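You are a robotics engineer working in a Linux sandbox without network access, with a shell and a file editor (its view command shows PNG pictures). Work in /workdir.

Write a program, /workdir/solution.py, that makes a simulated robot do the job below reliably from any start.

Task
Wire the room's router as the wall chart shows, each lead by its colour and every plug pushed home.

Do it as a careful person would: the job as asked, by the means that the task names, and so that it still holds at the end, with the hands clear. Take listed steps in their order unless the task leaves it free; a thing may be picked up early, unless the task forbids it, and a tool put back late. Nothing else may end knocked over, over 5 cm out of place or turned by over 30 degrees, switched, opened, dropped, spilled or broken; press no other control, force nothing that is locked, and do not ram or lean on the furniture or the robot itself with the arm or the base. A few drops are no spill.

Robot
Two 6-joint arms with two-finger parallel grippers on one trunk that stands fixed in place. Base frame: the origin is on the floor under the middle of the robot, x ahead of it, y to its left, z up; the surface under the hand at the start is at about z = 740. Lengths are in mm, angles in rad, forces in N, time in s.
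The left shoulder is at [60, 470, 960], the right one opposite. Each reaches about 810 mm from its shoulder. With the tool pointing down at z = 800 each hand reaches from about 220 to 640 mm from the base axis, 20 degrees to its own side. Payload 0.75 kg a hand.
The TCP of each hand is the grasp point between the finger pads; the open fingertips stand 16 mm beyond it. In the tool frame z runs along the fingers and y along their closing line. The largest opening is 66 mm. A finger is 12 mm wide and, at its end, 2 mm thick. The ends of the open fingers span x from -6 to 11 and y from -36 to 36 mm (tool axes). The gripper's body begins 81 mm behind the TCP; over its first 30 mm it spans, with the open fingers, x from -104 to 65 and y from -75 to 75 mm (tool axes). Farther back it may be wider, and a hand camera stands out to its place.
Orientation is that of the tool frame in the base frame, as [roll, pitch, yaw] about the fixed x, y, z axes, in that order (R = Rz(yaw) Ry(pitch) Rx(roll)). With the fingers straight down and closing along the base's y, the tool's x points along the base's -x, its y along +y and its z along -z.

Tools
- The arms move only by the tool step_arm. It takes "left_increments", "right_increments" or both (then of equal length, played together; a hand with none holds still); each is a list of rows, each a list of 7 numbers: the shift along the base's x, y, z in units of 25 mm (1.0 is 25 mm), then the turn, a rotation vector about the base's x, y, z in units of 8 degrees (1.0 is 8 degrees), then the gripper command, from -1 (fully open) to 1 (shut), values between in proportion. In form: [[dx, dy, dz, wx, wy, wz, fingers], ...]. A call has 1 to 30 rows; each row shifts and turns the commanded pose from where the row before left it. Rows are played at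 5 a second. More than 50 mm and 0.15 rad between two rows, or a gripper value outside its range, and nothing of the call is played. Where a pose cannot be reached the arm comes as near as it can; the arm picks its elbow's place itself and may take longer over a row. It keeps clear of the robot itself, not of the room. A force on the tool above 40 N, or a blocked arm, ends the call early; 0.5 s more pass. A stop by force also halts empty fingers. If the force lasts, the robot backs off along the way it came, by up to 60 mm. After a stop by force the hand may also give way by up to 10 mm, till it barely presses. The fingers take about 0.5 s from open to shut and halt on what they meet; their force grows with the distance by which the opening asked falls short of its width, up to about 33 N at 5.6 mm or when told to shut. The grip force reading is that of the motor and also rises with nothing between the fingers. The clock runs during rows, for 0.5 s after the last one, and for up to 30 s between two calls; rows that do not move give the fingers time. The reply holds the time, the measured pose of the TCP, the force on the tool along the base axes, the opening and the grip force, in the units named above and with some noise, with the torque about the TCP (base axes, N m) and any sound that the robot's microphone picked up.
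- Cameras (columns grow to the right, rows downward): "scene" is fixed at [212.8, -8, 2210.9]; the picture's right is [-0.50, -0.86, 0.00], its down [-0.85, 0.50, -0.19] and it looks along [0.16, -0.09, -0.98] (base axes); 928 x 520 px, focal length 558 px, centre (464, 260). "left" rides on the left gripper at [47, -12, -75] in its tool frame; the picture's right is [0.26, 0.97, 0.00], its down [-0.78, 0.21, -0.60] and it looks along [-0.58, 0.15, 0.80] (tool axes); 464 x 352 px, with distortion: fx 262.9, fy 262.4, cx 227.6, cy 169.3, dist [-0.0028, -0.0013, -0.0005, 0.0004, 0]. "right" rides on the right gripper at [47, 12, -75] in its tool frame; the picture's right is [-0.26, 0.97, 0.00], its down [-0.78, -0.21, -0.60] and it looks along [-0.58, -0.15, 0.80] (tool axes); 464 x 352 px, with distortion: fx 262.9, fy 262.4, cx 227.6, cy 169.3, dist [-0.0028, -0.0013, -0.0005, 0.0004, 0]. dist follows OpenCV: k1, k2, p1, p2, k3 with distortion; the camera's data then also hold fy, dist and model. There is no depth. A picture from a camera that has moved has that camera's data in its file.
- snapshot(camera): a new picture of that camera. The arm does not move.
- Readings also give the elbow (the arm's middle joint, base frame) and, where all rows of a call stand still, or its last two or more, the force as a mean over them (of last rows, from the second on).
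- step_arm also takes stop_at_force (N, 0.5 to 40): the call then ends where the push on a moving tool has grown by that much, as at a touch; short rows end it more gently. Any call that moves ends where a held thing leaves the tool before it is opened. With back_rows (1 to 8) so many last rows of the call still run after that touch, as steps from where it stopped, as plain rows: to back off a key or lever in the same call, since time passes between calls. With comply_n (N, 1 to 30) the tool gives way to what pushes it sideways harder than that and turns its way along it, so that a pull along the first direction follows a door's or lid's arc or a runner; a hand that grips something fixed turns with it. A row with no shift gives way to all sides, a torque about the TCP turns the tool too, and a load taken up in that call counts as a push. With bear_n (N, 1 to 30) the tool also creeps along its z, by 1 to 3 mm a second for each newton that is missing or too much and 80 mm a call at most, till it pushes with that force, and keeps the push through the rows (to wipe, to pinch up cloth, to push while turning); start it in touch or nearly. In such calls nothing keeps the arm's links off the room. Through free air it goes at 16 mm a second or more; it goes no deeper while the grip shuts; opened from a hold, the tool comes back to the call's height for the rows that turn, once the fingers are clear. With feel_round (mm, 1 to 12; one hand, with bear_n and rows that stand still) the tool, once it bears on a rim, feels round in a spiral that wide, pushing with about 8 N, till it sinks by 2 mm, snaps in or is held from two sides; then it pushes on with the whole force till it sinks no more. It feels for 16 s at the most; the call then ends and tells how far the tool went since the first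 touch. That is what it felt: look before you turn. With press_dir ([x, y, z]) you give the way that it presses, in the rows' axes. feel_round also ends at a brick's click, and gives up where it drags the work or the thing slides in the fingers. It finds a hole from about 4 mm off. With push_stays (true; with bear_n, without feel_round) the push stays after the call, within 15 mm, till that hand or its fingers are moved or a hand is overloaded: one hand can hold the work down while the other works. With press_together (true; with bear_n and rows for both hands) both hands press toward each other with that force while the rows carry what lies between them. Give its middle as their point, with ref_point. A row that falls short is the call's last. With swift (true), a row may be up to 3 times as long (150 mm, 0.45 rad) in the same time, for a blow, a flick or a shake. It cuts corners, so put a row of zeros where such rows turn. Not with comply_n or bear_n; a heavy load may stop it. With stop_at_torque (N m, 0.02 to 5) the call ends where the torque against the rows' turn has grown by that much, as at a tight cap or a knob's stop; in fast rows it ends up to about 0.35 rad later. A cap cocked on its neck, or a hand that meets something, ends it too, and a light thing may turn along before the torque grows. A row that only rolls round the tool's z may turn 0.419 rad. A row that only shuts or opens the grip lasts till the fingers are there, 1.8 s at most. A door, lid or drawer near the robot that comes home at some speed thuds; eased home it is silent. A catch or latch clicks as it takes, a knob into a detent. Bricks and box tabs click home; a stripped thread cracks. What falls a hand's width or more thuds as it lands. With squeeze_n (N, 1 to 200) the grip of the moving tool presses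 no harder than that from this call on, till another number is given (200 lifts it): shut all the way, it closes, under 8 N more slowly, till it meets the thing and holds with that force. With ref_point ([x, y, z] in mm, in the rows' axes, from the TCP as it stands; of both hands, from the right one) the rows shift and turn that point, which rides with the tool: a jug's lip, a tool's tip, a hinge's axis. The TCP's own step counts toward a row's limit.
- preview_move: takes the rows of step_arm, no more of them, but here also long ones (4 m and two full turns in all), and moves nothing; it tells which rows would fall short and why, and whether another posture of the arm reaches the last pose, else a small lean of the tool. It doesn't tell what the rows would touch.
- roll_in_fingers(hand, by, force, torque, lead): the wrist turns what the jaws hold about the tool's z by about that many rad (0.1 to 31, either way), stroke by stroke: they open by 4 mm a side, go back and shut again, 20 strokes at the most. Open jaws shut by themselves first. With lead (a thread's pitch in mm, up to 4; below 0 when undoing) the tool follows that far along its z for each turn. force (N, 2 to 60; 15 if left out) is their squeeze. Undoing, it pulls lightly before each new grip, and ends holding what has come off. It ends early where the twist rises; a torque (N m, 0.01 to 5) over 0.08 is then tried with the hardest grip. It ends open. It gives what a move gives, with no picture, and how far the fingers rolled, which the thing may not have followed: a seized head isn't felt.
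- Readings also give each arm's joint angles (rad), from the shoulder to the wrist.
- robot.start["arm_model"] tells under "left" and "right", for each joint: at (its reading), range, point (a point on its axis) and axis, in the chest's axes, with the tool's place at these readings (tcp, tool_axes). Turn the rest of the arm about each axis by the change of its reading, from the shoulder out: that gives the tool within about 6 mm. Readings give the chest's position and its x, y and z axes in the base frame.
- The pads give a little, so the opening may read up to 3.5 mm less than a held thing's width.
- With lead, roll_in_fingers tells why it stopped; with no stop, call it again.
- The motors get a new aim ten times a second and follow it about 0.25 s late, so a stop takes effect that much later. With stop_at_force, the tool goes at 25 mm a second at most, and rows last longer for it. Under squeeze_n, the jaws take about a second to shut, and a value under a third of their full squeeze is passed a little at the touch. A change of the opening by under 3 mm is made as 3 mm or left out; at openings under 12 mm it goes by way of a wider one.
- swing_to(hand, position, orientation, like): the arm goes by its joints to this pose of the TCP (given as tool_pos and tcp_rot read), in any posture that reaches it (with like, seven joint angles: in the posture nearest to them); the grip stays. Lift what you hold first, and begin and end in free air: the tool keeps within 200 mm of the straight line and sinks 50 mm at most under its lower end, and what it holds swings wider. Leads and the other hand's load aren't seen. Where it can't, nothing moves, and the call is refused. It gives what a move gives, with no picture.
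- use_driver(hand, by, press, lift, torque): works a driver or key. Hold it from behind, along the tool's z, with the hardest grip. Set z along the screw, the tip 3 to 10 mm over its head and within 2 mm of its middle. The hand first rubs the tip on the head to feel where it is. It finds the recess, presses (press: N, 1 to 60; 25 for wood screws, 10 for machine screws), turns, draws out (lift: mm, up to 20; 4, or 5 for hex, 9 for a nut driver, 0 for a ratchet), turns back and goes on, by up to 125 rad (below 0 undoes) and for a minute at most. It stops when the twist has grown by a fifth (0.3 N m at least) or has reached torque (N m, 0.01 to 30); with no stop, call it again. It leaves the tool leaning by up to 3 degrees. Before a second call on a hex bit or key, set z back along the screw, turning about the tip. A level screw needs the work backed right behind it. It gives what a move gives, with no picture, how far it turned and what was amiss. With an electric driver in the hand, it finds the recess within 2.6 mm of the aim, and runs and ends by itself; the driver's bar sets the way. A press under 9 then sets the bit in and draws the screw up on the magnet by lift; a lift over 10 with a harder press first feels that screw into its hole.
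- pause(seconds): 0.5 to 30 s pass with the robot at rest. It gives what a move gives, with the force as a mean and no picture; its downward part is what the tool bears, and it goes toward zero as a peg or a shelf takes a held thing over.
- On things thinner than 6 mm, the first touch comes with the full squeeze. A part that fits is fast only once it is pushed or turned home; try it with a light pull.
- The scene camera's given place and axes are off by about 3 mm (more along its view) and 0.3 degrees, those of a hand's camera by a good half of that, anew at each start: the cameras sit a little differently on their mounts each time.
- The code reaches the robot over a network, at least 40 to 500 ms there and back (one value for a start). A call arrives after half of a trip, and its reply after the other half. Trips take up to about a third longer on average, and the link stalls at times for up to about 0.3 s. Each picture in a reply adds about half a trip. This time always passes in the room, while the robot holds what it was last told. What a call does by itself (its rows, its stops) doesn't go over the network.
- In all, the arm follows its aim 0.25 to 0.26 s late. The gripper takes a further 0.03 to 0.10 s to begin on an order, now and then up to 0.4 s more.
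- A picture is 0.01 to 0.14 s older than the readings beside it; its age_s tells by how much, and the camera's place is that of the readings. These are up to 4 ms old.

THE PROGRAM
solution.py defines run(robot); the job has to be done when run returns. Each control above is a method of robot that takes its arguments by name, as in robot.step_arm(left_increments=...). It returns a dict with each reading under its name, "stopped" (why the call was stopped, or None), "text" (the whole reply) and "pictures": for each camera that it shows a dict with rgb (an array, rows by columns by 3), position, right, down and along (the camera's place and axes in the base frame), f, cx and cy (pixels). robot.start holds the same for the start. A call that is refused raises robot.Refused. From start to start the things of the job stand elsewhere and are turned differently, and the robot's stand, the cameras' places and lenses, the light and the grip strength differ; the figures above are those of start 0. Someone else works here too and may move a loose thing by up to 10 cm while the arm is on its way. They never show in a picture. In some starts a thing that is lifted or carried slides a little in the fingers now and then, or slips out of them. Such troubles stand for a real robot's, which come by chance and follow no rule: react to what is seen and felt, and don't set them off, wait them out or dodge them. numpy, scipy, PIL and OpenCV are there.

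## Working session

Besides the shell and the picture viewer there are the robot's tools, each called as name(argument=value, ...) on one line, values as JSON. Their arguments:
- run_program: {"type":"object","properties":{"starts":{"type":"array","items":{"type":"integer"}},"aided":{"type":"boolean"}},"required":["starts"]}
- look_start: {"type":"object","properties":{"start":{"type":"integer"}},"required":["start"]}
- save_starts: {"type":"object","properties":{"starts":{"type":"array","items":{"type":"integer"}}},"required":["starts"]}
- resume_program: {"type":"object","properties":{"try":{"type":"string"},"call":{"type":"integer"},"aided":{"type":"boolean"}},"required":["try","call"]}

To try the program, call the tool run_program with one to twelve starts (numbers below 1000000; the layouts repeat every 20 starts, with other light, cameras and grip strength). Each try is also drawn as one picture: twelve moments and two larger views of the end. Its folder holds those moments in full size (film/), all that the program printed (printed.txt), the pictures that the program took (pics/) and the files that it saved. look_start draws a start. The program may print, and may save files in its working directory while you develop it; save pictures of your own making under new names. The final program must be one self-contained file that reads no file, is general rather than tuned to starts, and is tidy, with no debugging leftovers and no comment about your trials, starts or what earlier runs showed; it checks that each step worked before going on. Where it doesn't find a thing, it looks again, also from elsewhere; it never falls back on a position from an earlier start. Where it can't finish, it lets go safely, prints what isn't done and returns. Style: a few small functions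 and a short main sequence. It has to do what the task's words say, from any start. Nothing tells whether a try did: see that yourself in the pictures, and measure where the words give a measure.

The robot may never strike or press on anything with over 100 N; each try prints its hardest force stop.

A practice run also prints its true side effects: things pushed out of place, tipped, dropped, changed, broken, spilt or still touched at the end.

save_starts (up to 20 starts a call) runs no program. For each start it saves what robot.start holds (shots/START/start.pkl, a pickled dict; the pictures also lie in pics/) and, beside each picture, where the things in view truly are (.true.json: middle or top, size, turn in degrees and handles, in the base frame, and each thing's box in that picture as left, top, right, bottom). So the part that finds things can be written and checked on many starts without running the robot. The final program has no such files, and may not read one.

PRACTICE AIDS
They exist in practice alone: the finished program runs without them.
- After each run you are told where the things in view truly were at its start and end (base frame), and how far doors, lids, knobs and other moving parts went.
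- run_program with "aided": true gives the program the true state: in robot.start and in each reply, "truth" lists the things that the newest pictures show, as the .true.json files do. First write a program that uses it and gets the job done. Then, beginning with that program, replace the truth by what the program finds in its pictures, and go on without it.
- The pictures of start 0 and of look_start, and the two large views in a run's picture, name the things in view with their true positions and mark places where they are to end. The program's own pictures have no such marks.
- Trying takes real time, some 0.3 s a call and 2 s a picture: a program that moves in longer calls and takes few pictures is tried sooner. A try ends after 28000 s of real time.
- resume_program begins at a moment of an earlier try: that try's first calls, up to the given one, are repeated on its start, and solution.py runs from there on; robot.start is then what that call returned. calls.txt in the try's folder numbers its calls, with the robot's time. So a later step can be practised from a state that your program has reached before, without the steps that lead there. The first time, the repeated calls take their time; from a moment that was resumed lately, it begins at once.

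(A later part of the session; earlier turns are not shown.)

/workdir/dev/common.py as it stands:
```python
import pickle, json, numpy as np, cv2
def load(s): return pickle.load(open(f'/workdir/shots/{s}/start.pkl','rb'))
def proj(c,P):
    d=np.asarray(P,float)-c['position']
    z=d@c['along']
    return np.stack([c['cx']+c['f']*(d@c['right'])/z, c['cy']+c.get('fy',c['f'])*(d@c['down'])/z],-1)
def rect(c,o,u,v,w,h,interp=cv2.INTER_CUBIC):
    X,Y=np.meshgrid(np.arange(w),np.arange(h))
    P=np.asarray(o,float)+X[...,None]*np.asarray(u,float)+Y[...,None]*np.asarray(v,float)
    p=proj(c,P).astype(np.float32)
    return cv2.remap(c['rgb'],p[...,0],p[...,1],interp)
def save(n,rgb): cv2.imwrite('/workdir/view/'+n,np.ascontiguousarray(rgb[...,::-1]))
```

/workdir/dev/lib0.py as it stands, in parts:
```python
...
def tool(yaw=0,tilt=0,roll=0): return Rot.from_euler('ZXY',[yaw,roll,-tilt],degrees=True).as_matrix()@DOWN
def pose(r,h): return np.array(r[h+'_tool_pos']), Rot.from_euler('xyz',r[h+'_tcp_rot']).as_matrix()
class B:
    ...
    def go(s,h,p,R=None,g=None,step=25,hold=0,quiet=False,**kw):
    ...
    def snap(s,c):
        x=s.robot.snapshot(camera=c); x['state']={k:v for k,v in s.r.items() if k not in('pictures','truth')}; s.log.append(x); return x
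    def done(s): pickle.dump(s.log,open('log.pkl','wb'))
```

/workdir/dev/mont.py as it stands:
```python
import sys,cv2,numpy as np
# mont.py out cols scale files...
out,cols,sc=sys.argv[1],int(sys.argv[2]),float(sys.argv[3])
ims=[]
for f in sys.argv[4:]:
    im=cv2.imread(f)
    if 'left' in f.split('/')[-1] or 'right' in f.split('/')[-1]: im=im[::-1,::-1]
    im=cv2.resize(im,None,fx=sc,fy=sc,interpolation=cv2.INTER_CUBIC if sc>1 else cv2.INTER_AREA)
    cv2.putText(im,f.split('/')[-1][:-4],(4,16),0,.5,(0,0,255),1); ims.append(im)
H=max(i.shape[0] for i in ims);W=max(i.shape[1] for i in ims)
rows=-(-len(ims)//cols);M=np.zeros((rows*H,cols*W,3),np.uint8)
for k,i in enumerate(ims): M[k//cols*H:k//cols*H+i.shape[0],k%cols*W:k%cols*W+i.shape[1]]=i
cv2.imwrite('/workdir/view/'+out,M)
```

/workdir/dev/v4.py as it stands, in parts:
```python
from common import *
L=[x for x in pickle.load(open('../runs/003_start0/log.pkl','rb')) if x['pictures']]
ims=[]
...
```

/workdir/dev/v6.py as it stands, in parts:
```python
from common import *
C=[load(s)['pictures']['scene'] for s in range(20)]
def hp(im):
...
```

View /workdir/view/m.png

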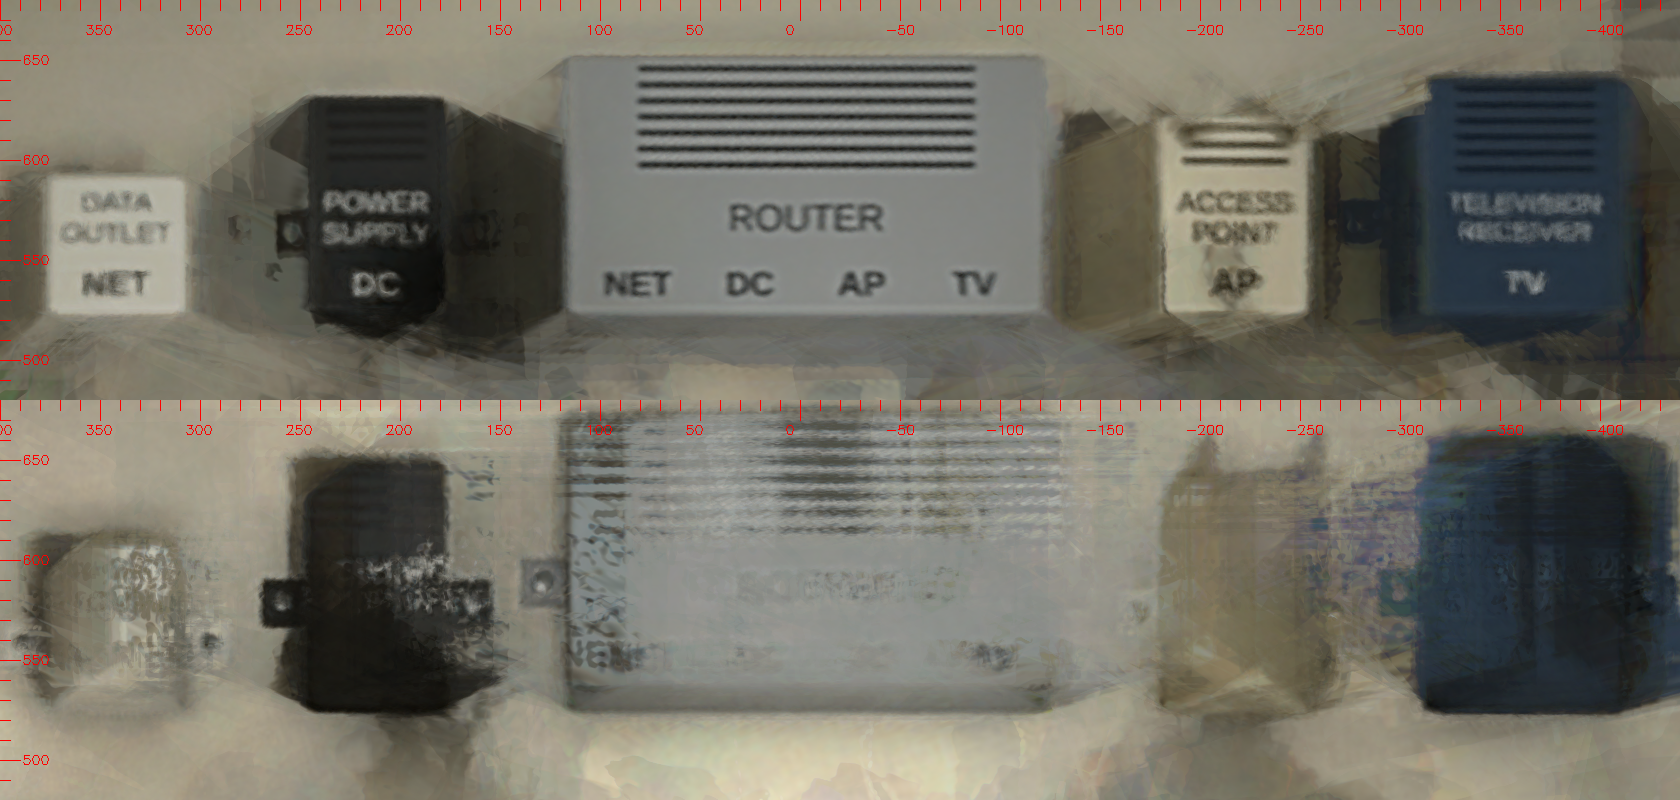

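```bash
cd /workdir/dev
cat > v7.py <<'E'
from common import *
L=[list(x['pictures'].values())[0] for x in pickle.load(open('../runs/003_start0/log.pkl','rb')) if x['pictures']]
ims=[]
for k,y in [(2,190),(4,60),(7,-130),(8,-71),(9,-127),(10,-183),(11,-239),(13,-370),(14,-515)]:
    im=rect(L[k],[523,y+60,820],[0,-.25,0],[0,0,-.25],480,400)
    im=(255*(im/255.)**.6).astype(np.uint8)
    for z in range(730,820,10): cv2.line(im,(0,(820-z)*4),(10,(820-z)*4),(255,0,0),1); cv2.putText(im,str(z),(12,(820-z)*4+4),0,.4,(255,0,0),1)
    cv2.line(im,(240,0),(240,20),(255,0,0),1)
    ims.append(im)
save('m.png',np.vstack([np.hstack(ims[i:i+3]) for i in (0,3,6)]))
E
python3 v7.py; fc-list | head; find / -name "*.ttf" 2>/dev/null | head
```

```text
(no output)
```

View /workdir/view/m.png

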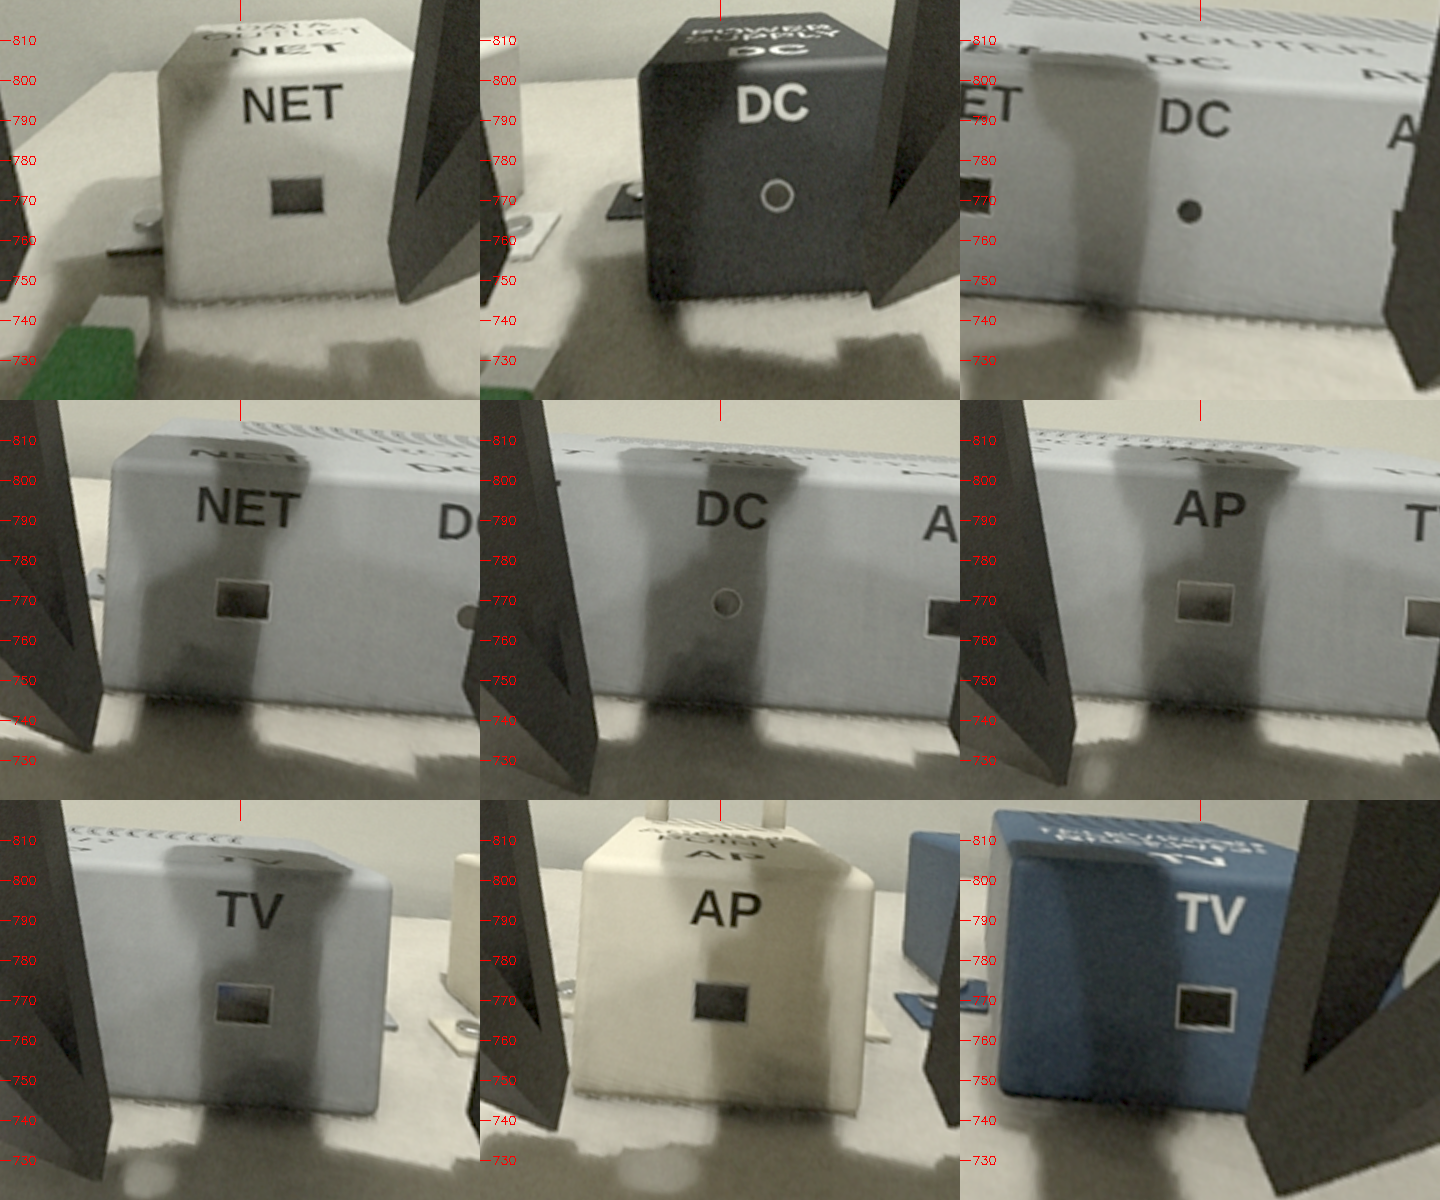

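```bash
cd /workdir; cat dev/lib0.py > solution.py; cat >> solution.py <<'E'
def plug(r,near):
    ps=[t for t in r['truth'] if 'plug' in t['name']]
    return min(ps,key=lambda t:np.linalg.norm(np.array(t['centre'])-near))
def run(robot):
    b=B(robot); go=b.go; snap=b.snap
    h='right'
    go('left',[380,250,950],tool(0,10))
    P=np.array([447,-223,747.]); T=tool(2,25,0)
    tip=T@np.array([2.5,0,12])
    go(h,P-tip+[-10,0,80],T); snap(h)
    go(h,P-tip+[0,0,25],T,g=-.2); snap(h)
    for dz in (12,8,5,2,0,-2,-4,-6):
        r=go(h,P-tip+[0,0,dz],T)
    snap(h)
    go(h,b.cmd[h][0],T,g=1,hold=4); s=snap(h); print(plug(s,P))
    go(h,b.cmd[h][0]+[0,0,35],T); s=snap(h); t=plug(s,P); print(t)
    goal=np.array([523-26.5-25,-183,765])
    for k in range(3):
        t=plug(s,t['centre']); print(t)
        go(h,b.cmd[h][0]+goal-t['centre'],T); s=snap(h)
    snap('scene')
    for k in range(5):
        t=plug(s,t['centre']); print(t); goal[0]+=5
        go(h,b.cmd[h][0]+goal-t['centre'],T); s=snap(h)
    for k in range(10):
        r=go(h,b.cmd[h][0]+[3,0,0],T); print(plug(r,goal))
        if k%3==0: snap(h)
    print(r['text'])
    go(h,b.cmd[h][0],T,g=0,hold=3); s=snap(h); print(plug(s,goal))
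    go(h,b.cmd[h][0]+[-50,0,30],T,g=-1); s=snap(h); print(plug(s,goal))
    b.done()
E
```

```text
(no output)
```

run_program(starts=[0], aided=true)

```text
start 0: the program ran to its end; ended at 37 s after 53 calls; force stops 0; side effects: none; picture: runs/004_start0/film.png
truly, at the start (base frame, mm): blue lead middle [310.0, -274.0, 744.0]; blue plug middle [447.0, -223.0, 747.0], turned -88.0 degrees; blue plug middle [419.0, -339.0, 747.0], turned -92.0 degrees; black lead middle [329.0, -70.0, 743.0]; black plug middle [457.0, -27.0, 747.0], turned -98.0 degrees; black plug middle [441.0, -146.0, 747.0], turned -98.0 degrees; green lead middle [362.0, 180.0, 743.0]; green plug middle [492.0, 225.0, 747.0], turned -97.0 degrees; green plug middle [478.0, 106.0, 747.0], turned -97.0 degrees; yellow lead middle [282.0, -398.0, 744.0]; yellow plug middle [405.0, -387.0, 747.0], turned -116.0 degrees; yellow plug middle [388.0, -503.0, 747.0], turned -115.0 degrees
truly, at the end (base frame, mm): blue lead middle [337.0, -256.0, 744.0]; blue plug middle [493.0, -179.0, 747.0], turned -79.0 degrees; blue plug middle [420.0, -340.0, 747.0], turned -91.0 degrees; black lead middle [329.0, -70.0, 743.0]; black plug middle [457.0, -27.0, 747.0], turned -98.0 degrees; black plug middle [441.0, -146.0, 747.0], turned -98.0 degrees; green lead middle [362.0, 180.0, 743.0]; green plug middle [492.0, 225.0, 747.0], turned -97.0 degrees; green plug middle [478.0, 106.0, 747.0], turned -97.0 degrees; yellow lead middle [284.0, -395.0, 744.0]; yellow plug middle [405.0, -387.0, 748.0], turned -119.0 degrees; yellow plug middle [388.0, -503.0, 747.0], turned -115.0 degrees
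] err [-19.5   3.  -10.1] [-0.88  1.59  0.13] None [-18.8, -8.4, 4.9] 14.7 30.6 []
{'name': 'blue plug', 'centre': [498.0, -176.0, 758.0], 'size': [16.0, 14.0, 53.0], 'yaw': -86.0, 'tilt': 88, 'foot_top_z': [750.0, 766.0]}
right [ 519.2 -170.1  777.9] err [-22.4   4.2 -11.3] [-0.89  1.76  0.13] None [-20.5, -9.0, 5.7] 14.7 31.4 []
{'name': 'blue plug', 'centre': [499.0, -175.0, 757.0], 'size': [16.0, 14.0, 53.0], 'yaw': -87.0, 'tilt': 88, 'foot_top_z': [749.0, 765.0]}
right [ 522.2 -170.1  777.9] err [-25.    5.5 -12.8] [-0.9   2.11  0.14] None [-24.3, -9.2, 6.5] 14.7 32.4 []
{'name': 'blue plug', 'centre': [499.0, -174.0, 756.0], 'size': [16.0, 14.0, 53.0], 'yaw': -87.0, 'tilt': 88, 'foot_top_z': [747.0, 764.0]}
right [ 525.2 -170.1  777.9] err [-28.    7.1 -13.8] [-1.01  2.27  0.2 ] None [-25.9, -10.9, 6.8] 14.7 33.3 []
{'name': 'blue plug', 'centre': [499.0, -172.0, 754.0], 'size': [16.0, 14.0, 53.0], 'yaw': -87.0, 'tilt': 88, 'foot_top_z': [746.0, 763.0]}
right [ 528.2 -170.1  777.9] err [-30.5   8.1 -15.3] [-1.19  2.67  0.14] None [-28.0, -11.4, 6.3] 15.0 34.1 []
{'name': 'blue plug', 'centre': [499.0, -171.0, 753.0], 'size': [16.0, 14.0, 53.0], 'yaw': -87.0, 'tilt': 89, 'foot_top_z': [745.0, 761.0]}
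time: 34.1
left_tool_pos: [378.0, 250.6, 954.7]
left_tcp_rot: [-3.137, 0.168, -3.14]
left_ft_force: [1.8, -0.5, -0.8]
left_ft_torque: [-0.03, 0.0, 0.04]
left_width: 66.0
left_gripper_force: 0.0
left_joint angles: [0.654, 0.061, 0.0, 1.864, -0.11, 1.084, 0.698]
left_elbow: [121.8, 423.0, 1256.1]
right_tool_pos: [497.7, -162.0, 762.6]
right_tcp_rot: [-3.121, 0.389, -3.096]
right_ft_force: [-28.0, -11.4, 6.3]
right_ft_torque: [-0.05, -0.04, -0.18]
right_width: 15.0
right_gripper_force: 33.0
right_joint angles: [0.707, 0.742, 0.0, 1.532, -0.445, 0.616, 0.997]
right_elbow: [246.9, -309.9, 1141.1]
right joints allow a turn about the tool's z of: [2.094, -4.014]
chest position: [-0.6, 0.0, 960.1]
chest axes: [[1.0, 0.0, 0.0006], [0.0, 1.0, 0.0001], [-0.0006, -0.0001, 1.0]]
right [ 528.2 -170.1  777.9] err [-16.8   6.5  -8.9] [-0.45  1.26  0.6 ] None [-11.9, -3.9, 3.1] 33.0 35.9 []
{'name': 'blue plug', 'centre': [493.0, -179.0, 747.0], 'size': [16.0, 14.0, 53.0], 'yaw': -79.0, 'tilt': 90, 'foot_top_z': [740.0, 754.0]}
right [ 478.2 -170.1  807.9] err [ -3.9  -3.4 -14.3] [-1.32  0.94  0.03] None [4.5, 4.1, -2.5] 66.0 37.3 []
{'name': 'blue plug', 'centre': [493.0, -179.0, 747.0], 'size': [16.0, 14.0, 53.0], 'yaw': -79.0, 'tilt': 90, 'foot_top_z': [740.0, 754.0]}
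```

```bash
cd /workdir; head -44 runs/004_start0/printed.txt | sed "s/'name': 'blue plug', //; s/'size': \[16.0, 14.0, 53.0\], //" | cut -c1-170;  python3 dev/mont.py m.png 3 1.3 $(ls runs/004_start0/pics/*right.png | sed -n '3,6p;9p;11p;13p;14p;16p')
```

```text
left [380 250 950] err [-0.7 -0.4  3.9] [-0.32  0.72  0.15] None [3.7, -3.1, 0.1] 66.0 2.8 []
right [ 434.2 -223.1  838.9] err [-4.1 -6.  -1.6] [-0.3   0.41 -0.27] None [-3.1, -3.2, 1.8] 66.0 5.8 []
right [ 444.2 -223.1  783.9] err [-5.6 -2.6 -0.9] [-0.56  0.23  0.07] None [-1.9, -2.7, 2.3] 40.0 7.2 []
right [ 444.2 -223.1  770.9] err [-5.2  1.5  3.1] [-0.07 -0.33  0.34] None [-5.2, -1.5, 8.6] 40.0 8.1 []
right [ 444.2 -223.1  766.9] err [-3.4  0.6  0.9] [-0.02 -0.21  0.2 ] None [-2.6, -1.0, 2.0] 40.0 8.9 []
right [ 444.2 -223.1  763.9] err [-2.9 -1.8  0.9] [-0.28 -0.22  0.19] None [-1.2, -0.9, 2.2] 40.0 9.8 []
right [ 444.2 -223.1  760.9] err [-3.2 -2.2  0.5] [-0.29 -0.11  0.08] None [-1.7, -0.9, 1.7] 40.0 10.6 []
right [ 444.2 -223.1  758.9] err [-2.9 -2.   2. ] [-0.44 -0.23  0.29] None [-4.3, -1.7, 6.3] 39.8 11.4 []
right [ 444.2 -223.1  756.9] err [-2.8 -1.6  4.1] [-0.43 -0.34  0.46] None [-7.4, -3.1, 10.0] 39.6 12.2 []
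right [ 444.2 -223.1  754.9] err [-2.7 -1.4  6. ] [-0.58 -0.41  0.73] None [-10.6, -6.3, 15.9] 39.2 13.0 []
right [ 444.2 -223.1  752.9] err [-2.6 -1.2  7.8] [-0.68 -0.53  0.85] None [-15.7, -7.7, 24.0] 38.7 13.8 []
right [ 444.2 -223.1  752.9] err [-3.7  7.   6.7] [ 0.48 -0.76  1.22] None [-9.2, -2.5, 15.9] 15.0 15.8 []
{'centre': [446.0, -227.0, 751.0], 'yaw': -84.0, 'tilt': 92, 'foot_top_z': [743.0, 759.0]}
right [ 444.2 -223.1  787.9] err [ -3.6  -2.7 -10.1] [-0.47  0.57  0.52] None [3.7, 2.2, -4.1] 15.0 17.0 []
{'centre': [445.0, -237.0, 768.0], 'yaw': -85.0, 'tilt': 90, 'foot_top_z': [761.0, 776.0]}
{'centre': [445.0, -237.0, 768.0], 'yaw': -85.0, 'tilt': 90, 'foot_top_z': [761.0, 776.0]}
right [ 470.7 -169.1  784.9] err [-4.  -4.4 -2. ] [-0.28 -0.22  0.08] None [-4.2, -3.4, 1.7] 15.0 18.3 []
{'centre': [471.0, -184.0, 773.0], 'yaw': -85.0, 'tilt': 90, 'foot_top_z': [766.0, 781.0]}
right [ 471.2 -168.1  776.9] err [-4.4 -5.8 -2.1] [-0.66  0.05 -0.21] None [-3.5, -3.5, 2.7] 15.0 19.3 []
{'centre': [471.0, -185.0, 765.0], 'yaw': -85.0, 'tilt': 90, 'foot_top_z': [758.0, 773.0]}
right [ 471.7 -166.1  776.9] err [-3.2 -4.9 -1.6] [-0.44 -0.11  0.  ] None [-3.1, -4.1, 1.2] 15.0 20.2 []
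{'centre': [472.0, -182.0, 766.0], 'yaw': -85.0, 'tilt': 90, 'foot_top_z': [758.0, 773.0]}
right [ 476.2 -167.1  775.9] err [-5.1 -2.6 -2.7] [-0.44 -0.11  0.17] None [-3.7, -4.2, 0.8] 15.0 21.4 []
{'centre': [475.0, -180.0, 764.0], 'yaw': -85.0, 'tilt': 90, 'foot_top_z': [756.0, 771.0]}
right [ 482.7 -170.1  776.9] err [-4.  -2.8 -2.3] [-0.28 -0.22  0.13] None [-3.4, -4.2, 1.1] 15.0 22.4 []
{'centre': [482.0, -183.0, 765.0], 'yaw': -85.0, 'tilt': 90, 'foot_top_z': [757.0, 772.0]}
right [ 487.2 -170.1  776.9] err [-4.7 -1.4 -2.1] [-0.28 -0.22  0.25] None [-4.8, -4.6, 1.8] 15.0 23.3 []
{'centre': [486.0, -182.0, 765.0], 'yaw': -85.0, 'tilt': 90, 'foot_top_z': [758.0, 773.0]}
right [ 492.7 -171.1  776.9] err [-4.6 -2.8 -3.1] [-0.29 -0.11  0.19] None [-3.6, -2.9, 2.1] 15.0 24.3 []
{'centre': [491.0, -184.0, 764.0], 'yaw': -85.0, 'tilt': 90, 'foot_top_z': [757.0, 772.0]}
right [ 498.2 -170.1  777.9] err [-4.9 -2.3 -2.4] [-0.23 -0.1   0.27] None [-4.4, -4.9, 2.7] 15.0 25.3 []
right [ 501.2 -170.1  777.9] err [-6.1 -1.8 -3.8] [-0.34  0.01  0.28] None [-5.3, -3.2, 1.7] 15.0 26.2 []
{'centre': [498.0, -182.0, 764.0], 'yaw': -85.0, 'tilt': 90, 'foot_top_z': [757.0, 772.0]}
right [ 504.2 -170.1  777.9] err [-8.7 -1.  -4.9] [-0.46  0.4   0.18] None [-9.8, -5.6, 2.4] 15.0 27.2 []
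{'centre': [498.0, -181.0, 763.0], 'yaw': -85.0, 'tilt': 90, 'foot_top_z': [756.0, 771.0]}
right [ 507.2 -170.1  777.9] err [-11.3   0.2  -6.6] [-0.57  0.57  0.01] None [-11.8, -6.2, 4.0] 14.7 28.0 []
{'centre': [498.0, -180.0, 762.0], 'yaw': -86.0, 'tilt': 89, 'foot_top_z': [754.0, 769.0]}
right [ 510.2 -170.1  777.9] err [-14.2   0.9  -7.7] [-0.59  0.86  0.19] None [-14.4, -6.6, 4.7] 14.7 28.8 []
{'centre': [498.0, -179.0, 761.0], 'yaw': -86.0, 'tilt': 89, 'foot_top_z': [753.0, 768.0]}
right [ 513.2 -170.1  777.9] err [-17.1   2.3  -9.4] [-0.81  1.31  0.04] None [-17.6, -7.8, 5.0] 14.7 29.8 []
{'centre': [498.0, -177.0, 759.0], 'yaw': -86.0, 'tilt': 89, 'foot_top_z': [751.0, 767.0]}
right [ 516.2 -170.1  777.9] err [-19.5   3.  -10.1] [-0.88  1.59  0.13] None [-18.8, -8.4, 4.9] 14.7 30.6 []
{'centre': [498.0, -176.0, 758.0], 'yaw': -86.0, 'tilt': 88, 'foot_top_z': [750.0, 766.0]}
right [ 519.2 -170.1  777.9] err [-22.4   4.2 -11.3] [-0.89  1.76  0.13] None [-20.5, -9.0, 5.7] 14.7 31.4 []
```

View /workdir/view/m.png

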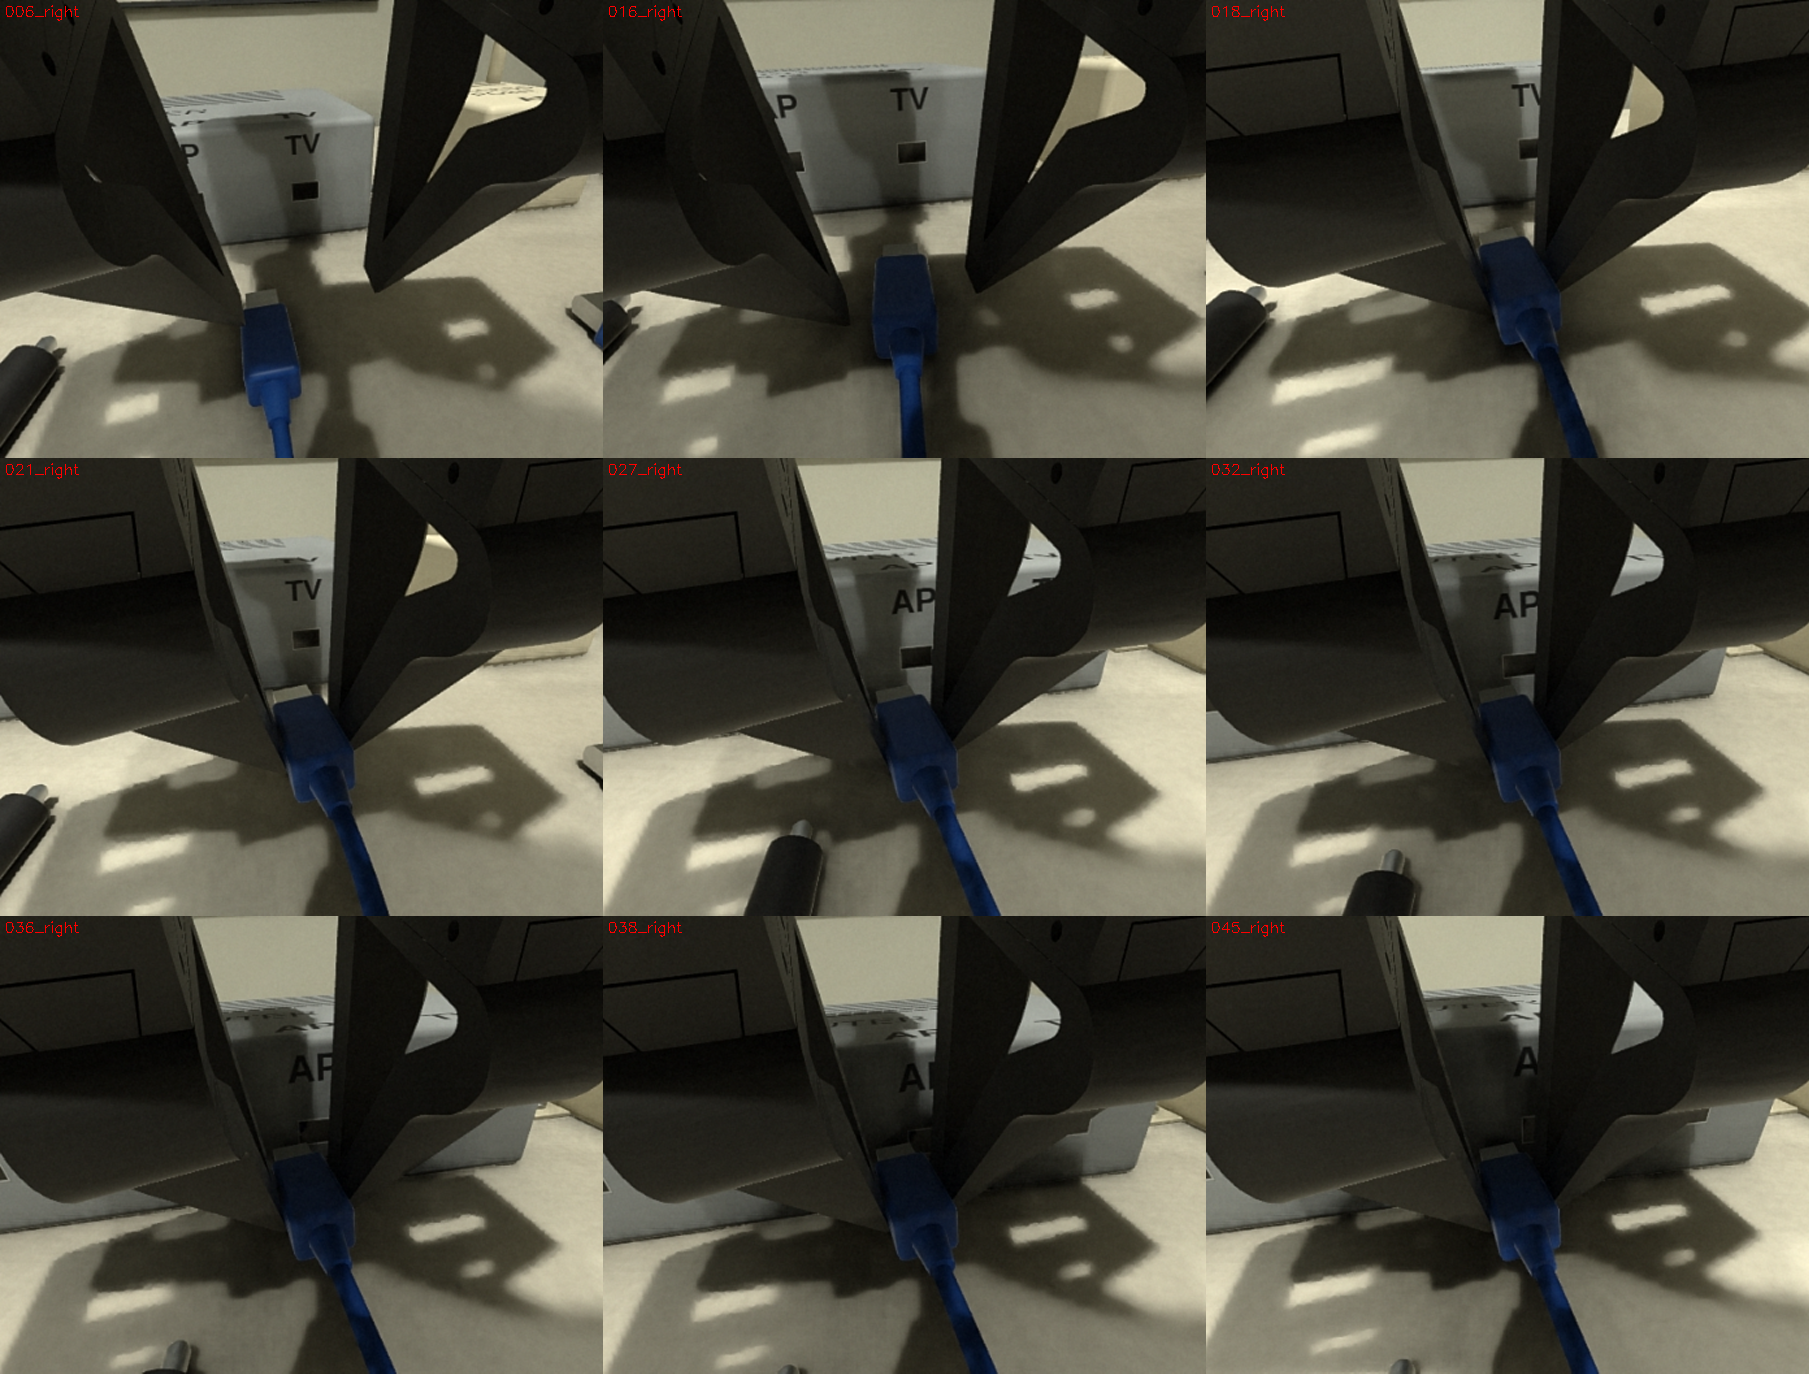

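```bash
cd /workdir
cat >> dev/lib0.py <<'E'
SH={'left':np.array([60,470,960.]),'right':np.array([60,-470,960.])}
L1,L2,L3=305.94,300.,200.
CX=np.array([[0,0,1.],[0,1,0],[-1,0,0]])
def ik(h,p,R):
    w=p-L3*R[:,2]-SH[h]; a=np.arctan2(w[1],w[0]); r=np.linalg.norm(w); e=np.arcsin(w[2]/r)
    if r>L1+L2: return None
    up=e+np.arccos((L1**2+r*r-L2**2)/(2*L1*r)); fo=e-np.arccos((L2**2+r*r-L1**2)/(2*L2*r))
    F=Rot.from_euler('ZY',[a,-fo]).as_matrix()
    return np.r_[a,-up,up-fo,Rot.from_matrix(F.T@R@CX.T).as_euler('XYX')]
def chain(h,q):
    p=SH[h].copy(); R=np.eye(3); P=[];A=[]
    for qi,ax,l in zip(q,(2,1,1,0,1,0),(0,L1,L2,0,0,L3)):
        P.append(p);A.append(R[:,ax]); R=R@Rot.from_rotvec(np.eye(3)[ax]*qi).as_matrix(); p=p+l*R[:,0]
    A=np.array(A); J=np.vstack([np.cross(A,p-np.array(P)).T,A.T])
    return p,R@CX,J
def plug(r,near):
    ps=[t for t in r['truth'] if 'plug' in t['name']]
    return min(ps,key=lambda t:np.linalg.norm(np.array(t['centre'])-near))
def grab(b,h,P,yaw,tilt):
    T=tool(yaw,tilt,0); P=np.array(P,float); tip=T@np.array([2.5,0,12])
    b.go(h,P-tip+[-10,0,80],T,quiet=True); b.go(h,P-tip+[0,0,25],T,g=-.3,quiet=True); b.snap(h)
    f0=None
    for dz in range(14,-16,-2):
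        r=b.go(h,P-tip+[0,0,dz],T,quiet=True)
        if dz<12 and r[h+'_ft_force'][2]>7: break
    b.go(h,b.cmd[h][0]+[0,0,4],T,g=1,hold=4,quiet=True)
    b.go(h,b.cmd[h][0]+[0,0,45],T); s=b.snap(h); return plug(s,P)
E
cat dev/lib0.py > solution.py; cat >> solution.py <<'E'
def run(robot):
    b=B(robot); go=b.go; snap=b.snap
    rng=np.random.default_rng(0)
    truth=robot.start['truth']
    for h,name,sg in (('right','yellow plug',-1),('left','green plug',1)):
        o='left' if h=='right' else 'right'
        go(o,[380,-sg*330,950],tool(0,0))
        t=min((t for t in truth if t['name']==name),key=lambda t:abs(t['centre'][1]))
        t=grab(b,h,t['centre'],t['yaw']+90,15); print(t)
        n=0
        while n<45:
            p=np.array([rng.uniform(380,470),sg*rng.uniform(40,420),rng.uniform(800,870)]); R=tool(rng.uniform(-25,25),rng.uniform(5,35),rng.uniform(-10,10))
            c=b.cmd[h]
            qs=[ik(h,c[0]+(p-c[0])*u,Rot.from_rotvec(Rot.from_matrix(R@c[1].T).as_rotvec()*u).as_matrix()@c[1]) for u in np.linspace(0.2,1,6)]
            if any(q is None or q[2]<.45 or q[4]<.3 or abs(q[3])>1.5 for q in qs) or np.linalg.norm(p-c[0])>150: continue
            r=go(h,p,R,hold=1,quiet=True); t=plug(r,pose(r,h)[0]); r['plug']=t; n+=1
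        go(h,[420,sg*300,785],tool(0,15)); go(h,[420,sg*300,785],g=-.3,hold=2); go(h,[400,sg*300,900])
    b.done()
E
```

```text
(no output)
```

run_program(starts=[0,4,12], aided=true)

```text
start 0: the program ran to its end; ended at 210 s after 133 calls; force stops 0; side effects: net green lead a on the floor; net green lead b on the floor; picture: runs/005_start0/film.png
truly, at the start (base frame, mm): blue lead middle [310.0, -274.0, 744.0]; blue plug middle [447.0, -223.0, 747.0], turned -88.0 degrees; blue plug middle [419.0, -339.0, 747.0], turned -92.0 degrees; black lead middle [329.0, -70.0, 743.0]; black plug middle [457.0, -27.0, 747.0], turned -98.0 degrees; black plug middle [441.0, -146.0, 747.0], turned -98.0 degrees; green lead middle [362.0, 180.0, 743.0]; green plug middle [492.0, 225.0, 747.0], turned -97.0 degrees; green plug middle [478.0, 106.0, 747.0], turned -97.0 degrees; yellow lead middle [282.0, -398.0, 744.0]; yellow plug middle [405.0, -387.0, 747.0], turned -116.0 degrees; yellow plug middle [388.0, -503.0, 747.0], turned -115.0 degrees
truly, at the end (base frame, mm): blue lead middle [307.0, -276.0, 744.0]; blue plug middle [445.0, -224.0, 747.0], turned -89.0 degrees; blue plug middle [415.0, -347.0, 747.0], turned -94.0 degrees; black lead middle [329.0, -70.0, 743.0]; black plug middle [457.0, -27.0, 747.0], turned -98.0 degrees; black plug middle [441.0, -146.0, 747.0], turned -98.0 degrees; green lead middle [468.0, 295.0, 5.0]; green plug middle [386.0, 372.0, 7.0], turned -105.0 degrees; green plug middle [340.0, 341.0, 7.0], turned -128.0 degrees; yellow lead middle [310.0, -298.0, 743.0]; yellow plug middle [433.0, -318.0, 747.0], turned -124.0 degrees; yellow plug middle [393.0, -414.0, 747.0], turned -125.0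 degrees
left [380 330 950] err [-1.8  0.3  5.4] [-0.32  0.63  0.09] None [4.4, -1.9, 0.2] 66.0 3.4 []
right [ 404.4 -386.7  804.2] err [-7.6 -2.4 -6.4] [-0.76  0.93  0.13] None [0.5, -0.9, -4.4] 15.0 18.1 []
{'name': 'yellow plug', 'centre': [396.0, -396.0, 786.0], 'size': [16.0, 14.0, 53.0], 'yaw': -112.0, 'tilt': 90, 'foot_top_z': [778.0, 794.0]}
right [ 420 -300  785] err [-2.5  1.8  4.3] [-0.09 -0.41  0.18] None [0.3, 1.0, 3.0] 14.7 103.0 []
right [ 420 -300  785] err [-2.7  1.   3.2] [ 0.09 -0.41  0.34] None [0.9, 1.0, 2.7] 42.9 104.5 []
right [ 400 -300  900] err [-5.1 -3.4 -8.2] [-0.92  0.9  -0.2 ] None [-0.1, 0.4, -3.3] 42.9 106.1 []
right [ 380 -330  950] err [-4.9 -0.7 -6.7] [-0.78  0.69  0.1 ] None [0.5, 0.5, -2.9] 42.9 107.3 []
left [477.3 106.1 798.2] err [ -8.2   5.1 -11.2] [ 0.78  1.51 -0.28] None [0.8, -0.9, -2.9] 15.0 124.7 []
{'name': 'green plug', 'centre': [475.0, 115.0, 774.0], 'size': [16.0, 14.0, 53.0], 'yaw': -98.0, 'tilt': 88, 'foot_top_z': [766.0, 783.0]}
left [420 300 785] err [-5.9  0.7  6.9] [-0.59  0.5   0.11] None [3.4, -1.7, -1.4] 14.7 207.1 []
left [420 300 785] err [-6.3  1.3  6. ] [-0.59  0.39 -0.12] None [2.6, -1.9, -1.2] 42.9 208.6 []
left [400 300 900] err [-6.   5.2 -0.3] [-0.09  1.08 -0.11] None [-0.1, -0.6, -3.3] 42.9 210.2 []

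start 4: the program ran to its end; ended at 234 s after 136 calls; force stops 0; side effects: none; picture: runs/005_start4/film.png
truly, at the start (base frame, mm): blue lead middle [317.0, -94.0, 743.0]; blue plug middle [423.0, -7.0, 747.0], turned -77.0 degrees; blue plug middle [451.0, -124.0, 747.0], turned -77.0 degrees; black lead middle [301.0, 111.0, 743.0]; black plug middle [408.0, 195.0, 747.0], turned -78.0 degrees; black plug middle [433.0, 78.0, 747.0], turned -78.0 degrees; green lead middle [358.0, 402.0, 743.0]; green plug middle [495.0, 408.0, 747.0], turned -113.0 degrees; green plug middle [447.0, 298.0, 747.0], turned -113.0 degrees; yellow lead middle [268.0, -290.0, 743.0]; yellow plug middle [366.0, -194.0, 747.0], turned -72.0 degrees; yellow plug middle [404.0, -308.0, 747.0], turned -72.0 degrees
truly, at the end (base frame, mm): blue lead middle [317.0, -94.0, 743.0]; blue plug middle [423.0, -7.0, 747.0], turned -77.0 degrees; blue plug middle [451.0, -124.0, 747.0], turned -77.0 degrees; black lead middle [301.0, 111.0, 743.0]; black plug middle [408.0, 195.0, 747.0], turned -78.0 degrees; black plug middle [433.0, 78.0, 747.0], turned -78.0 degrees; green lead middle [309.0, 334.0, 743.0]; green plug middle [444.0, 380.0, 747.0], turned -87.0 degrees; green plug middle [420.0, 289.0, 747.0], turned -83.0 degrees; yellow lead middle [309.0, -346.0, 743.0]; yellow plug middle [423.0, -292.0, 747.0], turned -89.0 degrees; yellow plug middle [424.0, -332.0, 747.0], turned -52.0 degrees
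left [380 330 950] err [ 0.   0.4 -0.7] [-0.04  0.57  0.32] None [5.3, -1.9, 0.3] 66.0 1.9 []
right [ 365.3 -194.2  796.2] err [-5.8 -7.9 -4.5] [-0.45  1.11  0.17] None [0.1, -0.6, -3.9] 15.0 23.4 []
{'name': 'yellow plug', 'centre': [360.0, -196.0, 784.0], 'size': [16.0, 14.0, 53.0], 'yaw': -70.0, 'tilt': 90, 'foot_top_z': [776.0, 791.0]}
right [ 420 -300  785] err [-2.6 -1.3  7.4] [ 0.31 -0.01  0.52] None [2.1, 0.5, 2.7] 15.0 117.4 []
right [ 420 -300  785] err [-2.7 -1.4  6.4] [ 0.37 -0.24  0.42] None [0.4, 0.1, 2.0] 42.8 119.0 []
right [ 400 -300  900] err [-4.9 -5.2 -6. ] [-0.37  1.02  0.23] None [-0.3, -0.9, -3.1] 42.8 120.7 []
right [ 380 -330  950] err [-4.2 -2.9 -4.4] [-0.21  1.09  0.21] None [0.2, 0.0, -3.3] 42.8 122.3 []
left [446.4 298.3 800.2] err [-6.3  2.9 -8.1] [-0.24  1.65 -0.46] None [0.1, 0.9, -3.1] 15.3 140.7 []
{'name': 'green plug', 'centre': [442.0, 299.0, 787.0], 'size': [16.0, 14.0, 53.0], 'yaw': -109.0, 'tilt': 91, 'foot_top_z': [779.0, 795.0]}
left [420 300 785] err [-5.5  2.8 -1.7] [0.2  0.73 0.14] None [5.5, -2.5, -2.5] 15.0 230.1 []
left [420 300 785] err [-5.9  2.8 -1.6] [0.03 0.68 0.1 ] None [3.5, -2.8, -2.1] 42.8 231.7 []
left [400 300 900] err [-6.5  4.5 -4.8] [0.2  0.91 0.26] None [1.0, 0.9, -2.6] 42.8 233.4 []

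start 12: the program ran to its end; ended at 216 s after 134 calls; force stops 0; side effects: none; picture: runs/005_start12/film.png
truly, at the start (base frame, mm): blue lead middle [338.0, -89.0, 743.0]; blue plug middle [448.0, -7.0, 747.0], turned -80.0 degrees; blue plug middle [470.0, -125.0, 747.0], turned -80.0 degrees; black lead middle [277.0, 176.0, 743.0]; black plug middle [410.0, 150.0, 747.0], turned -127.0 degrees; black plug middle [338.0, 54.0, 747.0], turned -127.0 degrees; green lead middle [297.0, 380.0, 743.0]; green plug middle [430.0, 414.0, 747.0], turned -101.0 degrees; green plug middle [406.0, 297.0, 747.0], turned -101.0 degrees; yellow lead middle [306.0, -315.0, 743.0]; yellow plug middle [400.0, -215.0, 747.0], turned -69.0 degrees; yellow plug middle [442.0, -327.0, 747.0], turned -69.0 degrees
truly, at the end (base frame, mm): blue lead middle [338.0, -89.0, 743.0]; blue plug middle [470.0, -125.0, 747.0], turned -80.0 degrees; black lead middle [277.0, 176.0, 743.0]; black plug middle [338.0, 54.0, 747.0], turned -127.0 degrees; green lead middle [303.0, 343.0, 743.0]; green plug middle [437.0, 405.0, 747.0], turned -80.0 degrees; green plug middle [416.0, 298.0, 747.0], turned -81.0 degrees; yellow lead middle [314.0, -357.0, 743.0]; yellow plug middle [424.0, -299.0, 747.0], turned -87.0 degrees; yellow plug middle [428.0, -334.0, 747.0], turned -49.0 degrees
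left [380 330 950] err [-1.5 -0.8  5.3] [-0.44 -0.    0.03] None [1.7, -1.0, 1.7] 66.0 2.6 []
right [ 399.4 -215.2  800.2] err [-5.9 -5.1 -7.4] [-0.35  1.14  0.2 ] None [-0.2, -0.6, -3.9] 15.0 19.5 []
{'name': 'yellow plug', 'centre': [397.0, -225.0, 781.0], 'size': [16.0, 14.0, 53.0], 'yaw': -69.0, 'tilt': 89, 'foot_top_z': [774.0, 789.0]}
right [ 420 -300  785] err [-1.7  0.2  6. ] [ 0.2  -0.3   0.15] None [0.4, 0.4, 1.7] 15.0 108.0 []
right [ 420 -300  785] err [-2.  -0.5  5.1] [ 0.09 -0.3   0.  ] None [0.6, -1.0, 2.3] 42.8 109.5 []
right [ 400 -300  900] err [-4.5 -3.  -5.4] [-0.7   0.79 -0.15] None [0.0, -1.2, -3.1] 42.8 111.1 []
right [ 380 -330  950] err [-3.1 -0.2 -4.7] [-0.32  0.8   0.32] None [-0.3, -0.3, -3.3] 42.8 112.4 []
left [405.3 297.1 800.2] err [-7.6  4.3 -6.4] [-0.15  1.13 -0.3 ] None [0.0, 0.8, -3.3] 15.0 128.7 []
{'name': 'green plug', 'centre': [400.0, 301.0, 787.0], 'size': [16.0, 14.0, 53.0], 'yaw': -99.0, 'tilt': 91, 'foot_top_z': [779.0, 795.0]}
left [420 300 785] err [-7.2  3.5 -2.1] [-0.03  0.68  0.2 ] None [3.1, -2.8, -3.1] 15.0 212.7 []
left [420 300 785] err [-7.7  3.4 -2.3] [-0.09  0.79  0.18] None [0.9, 0.0, 0.2] 42.8 214.6 []
left [400 300 900] err [-7.2  5.2 -5. ] [ 0.09  1.02 -0.  ] None [-1.4, -0.1, -2.1] 42.8 216.3 []
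```

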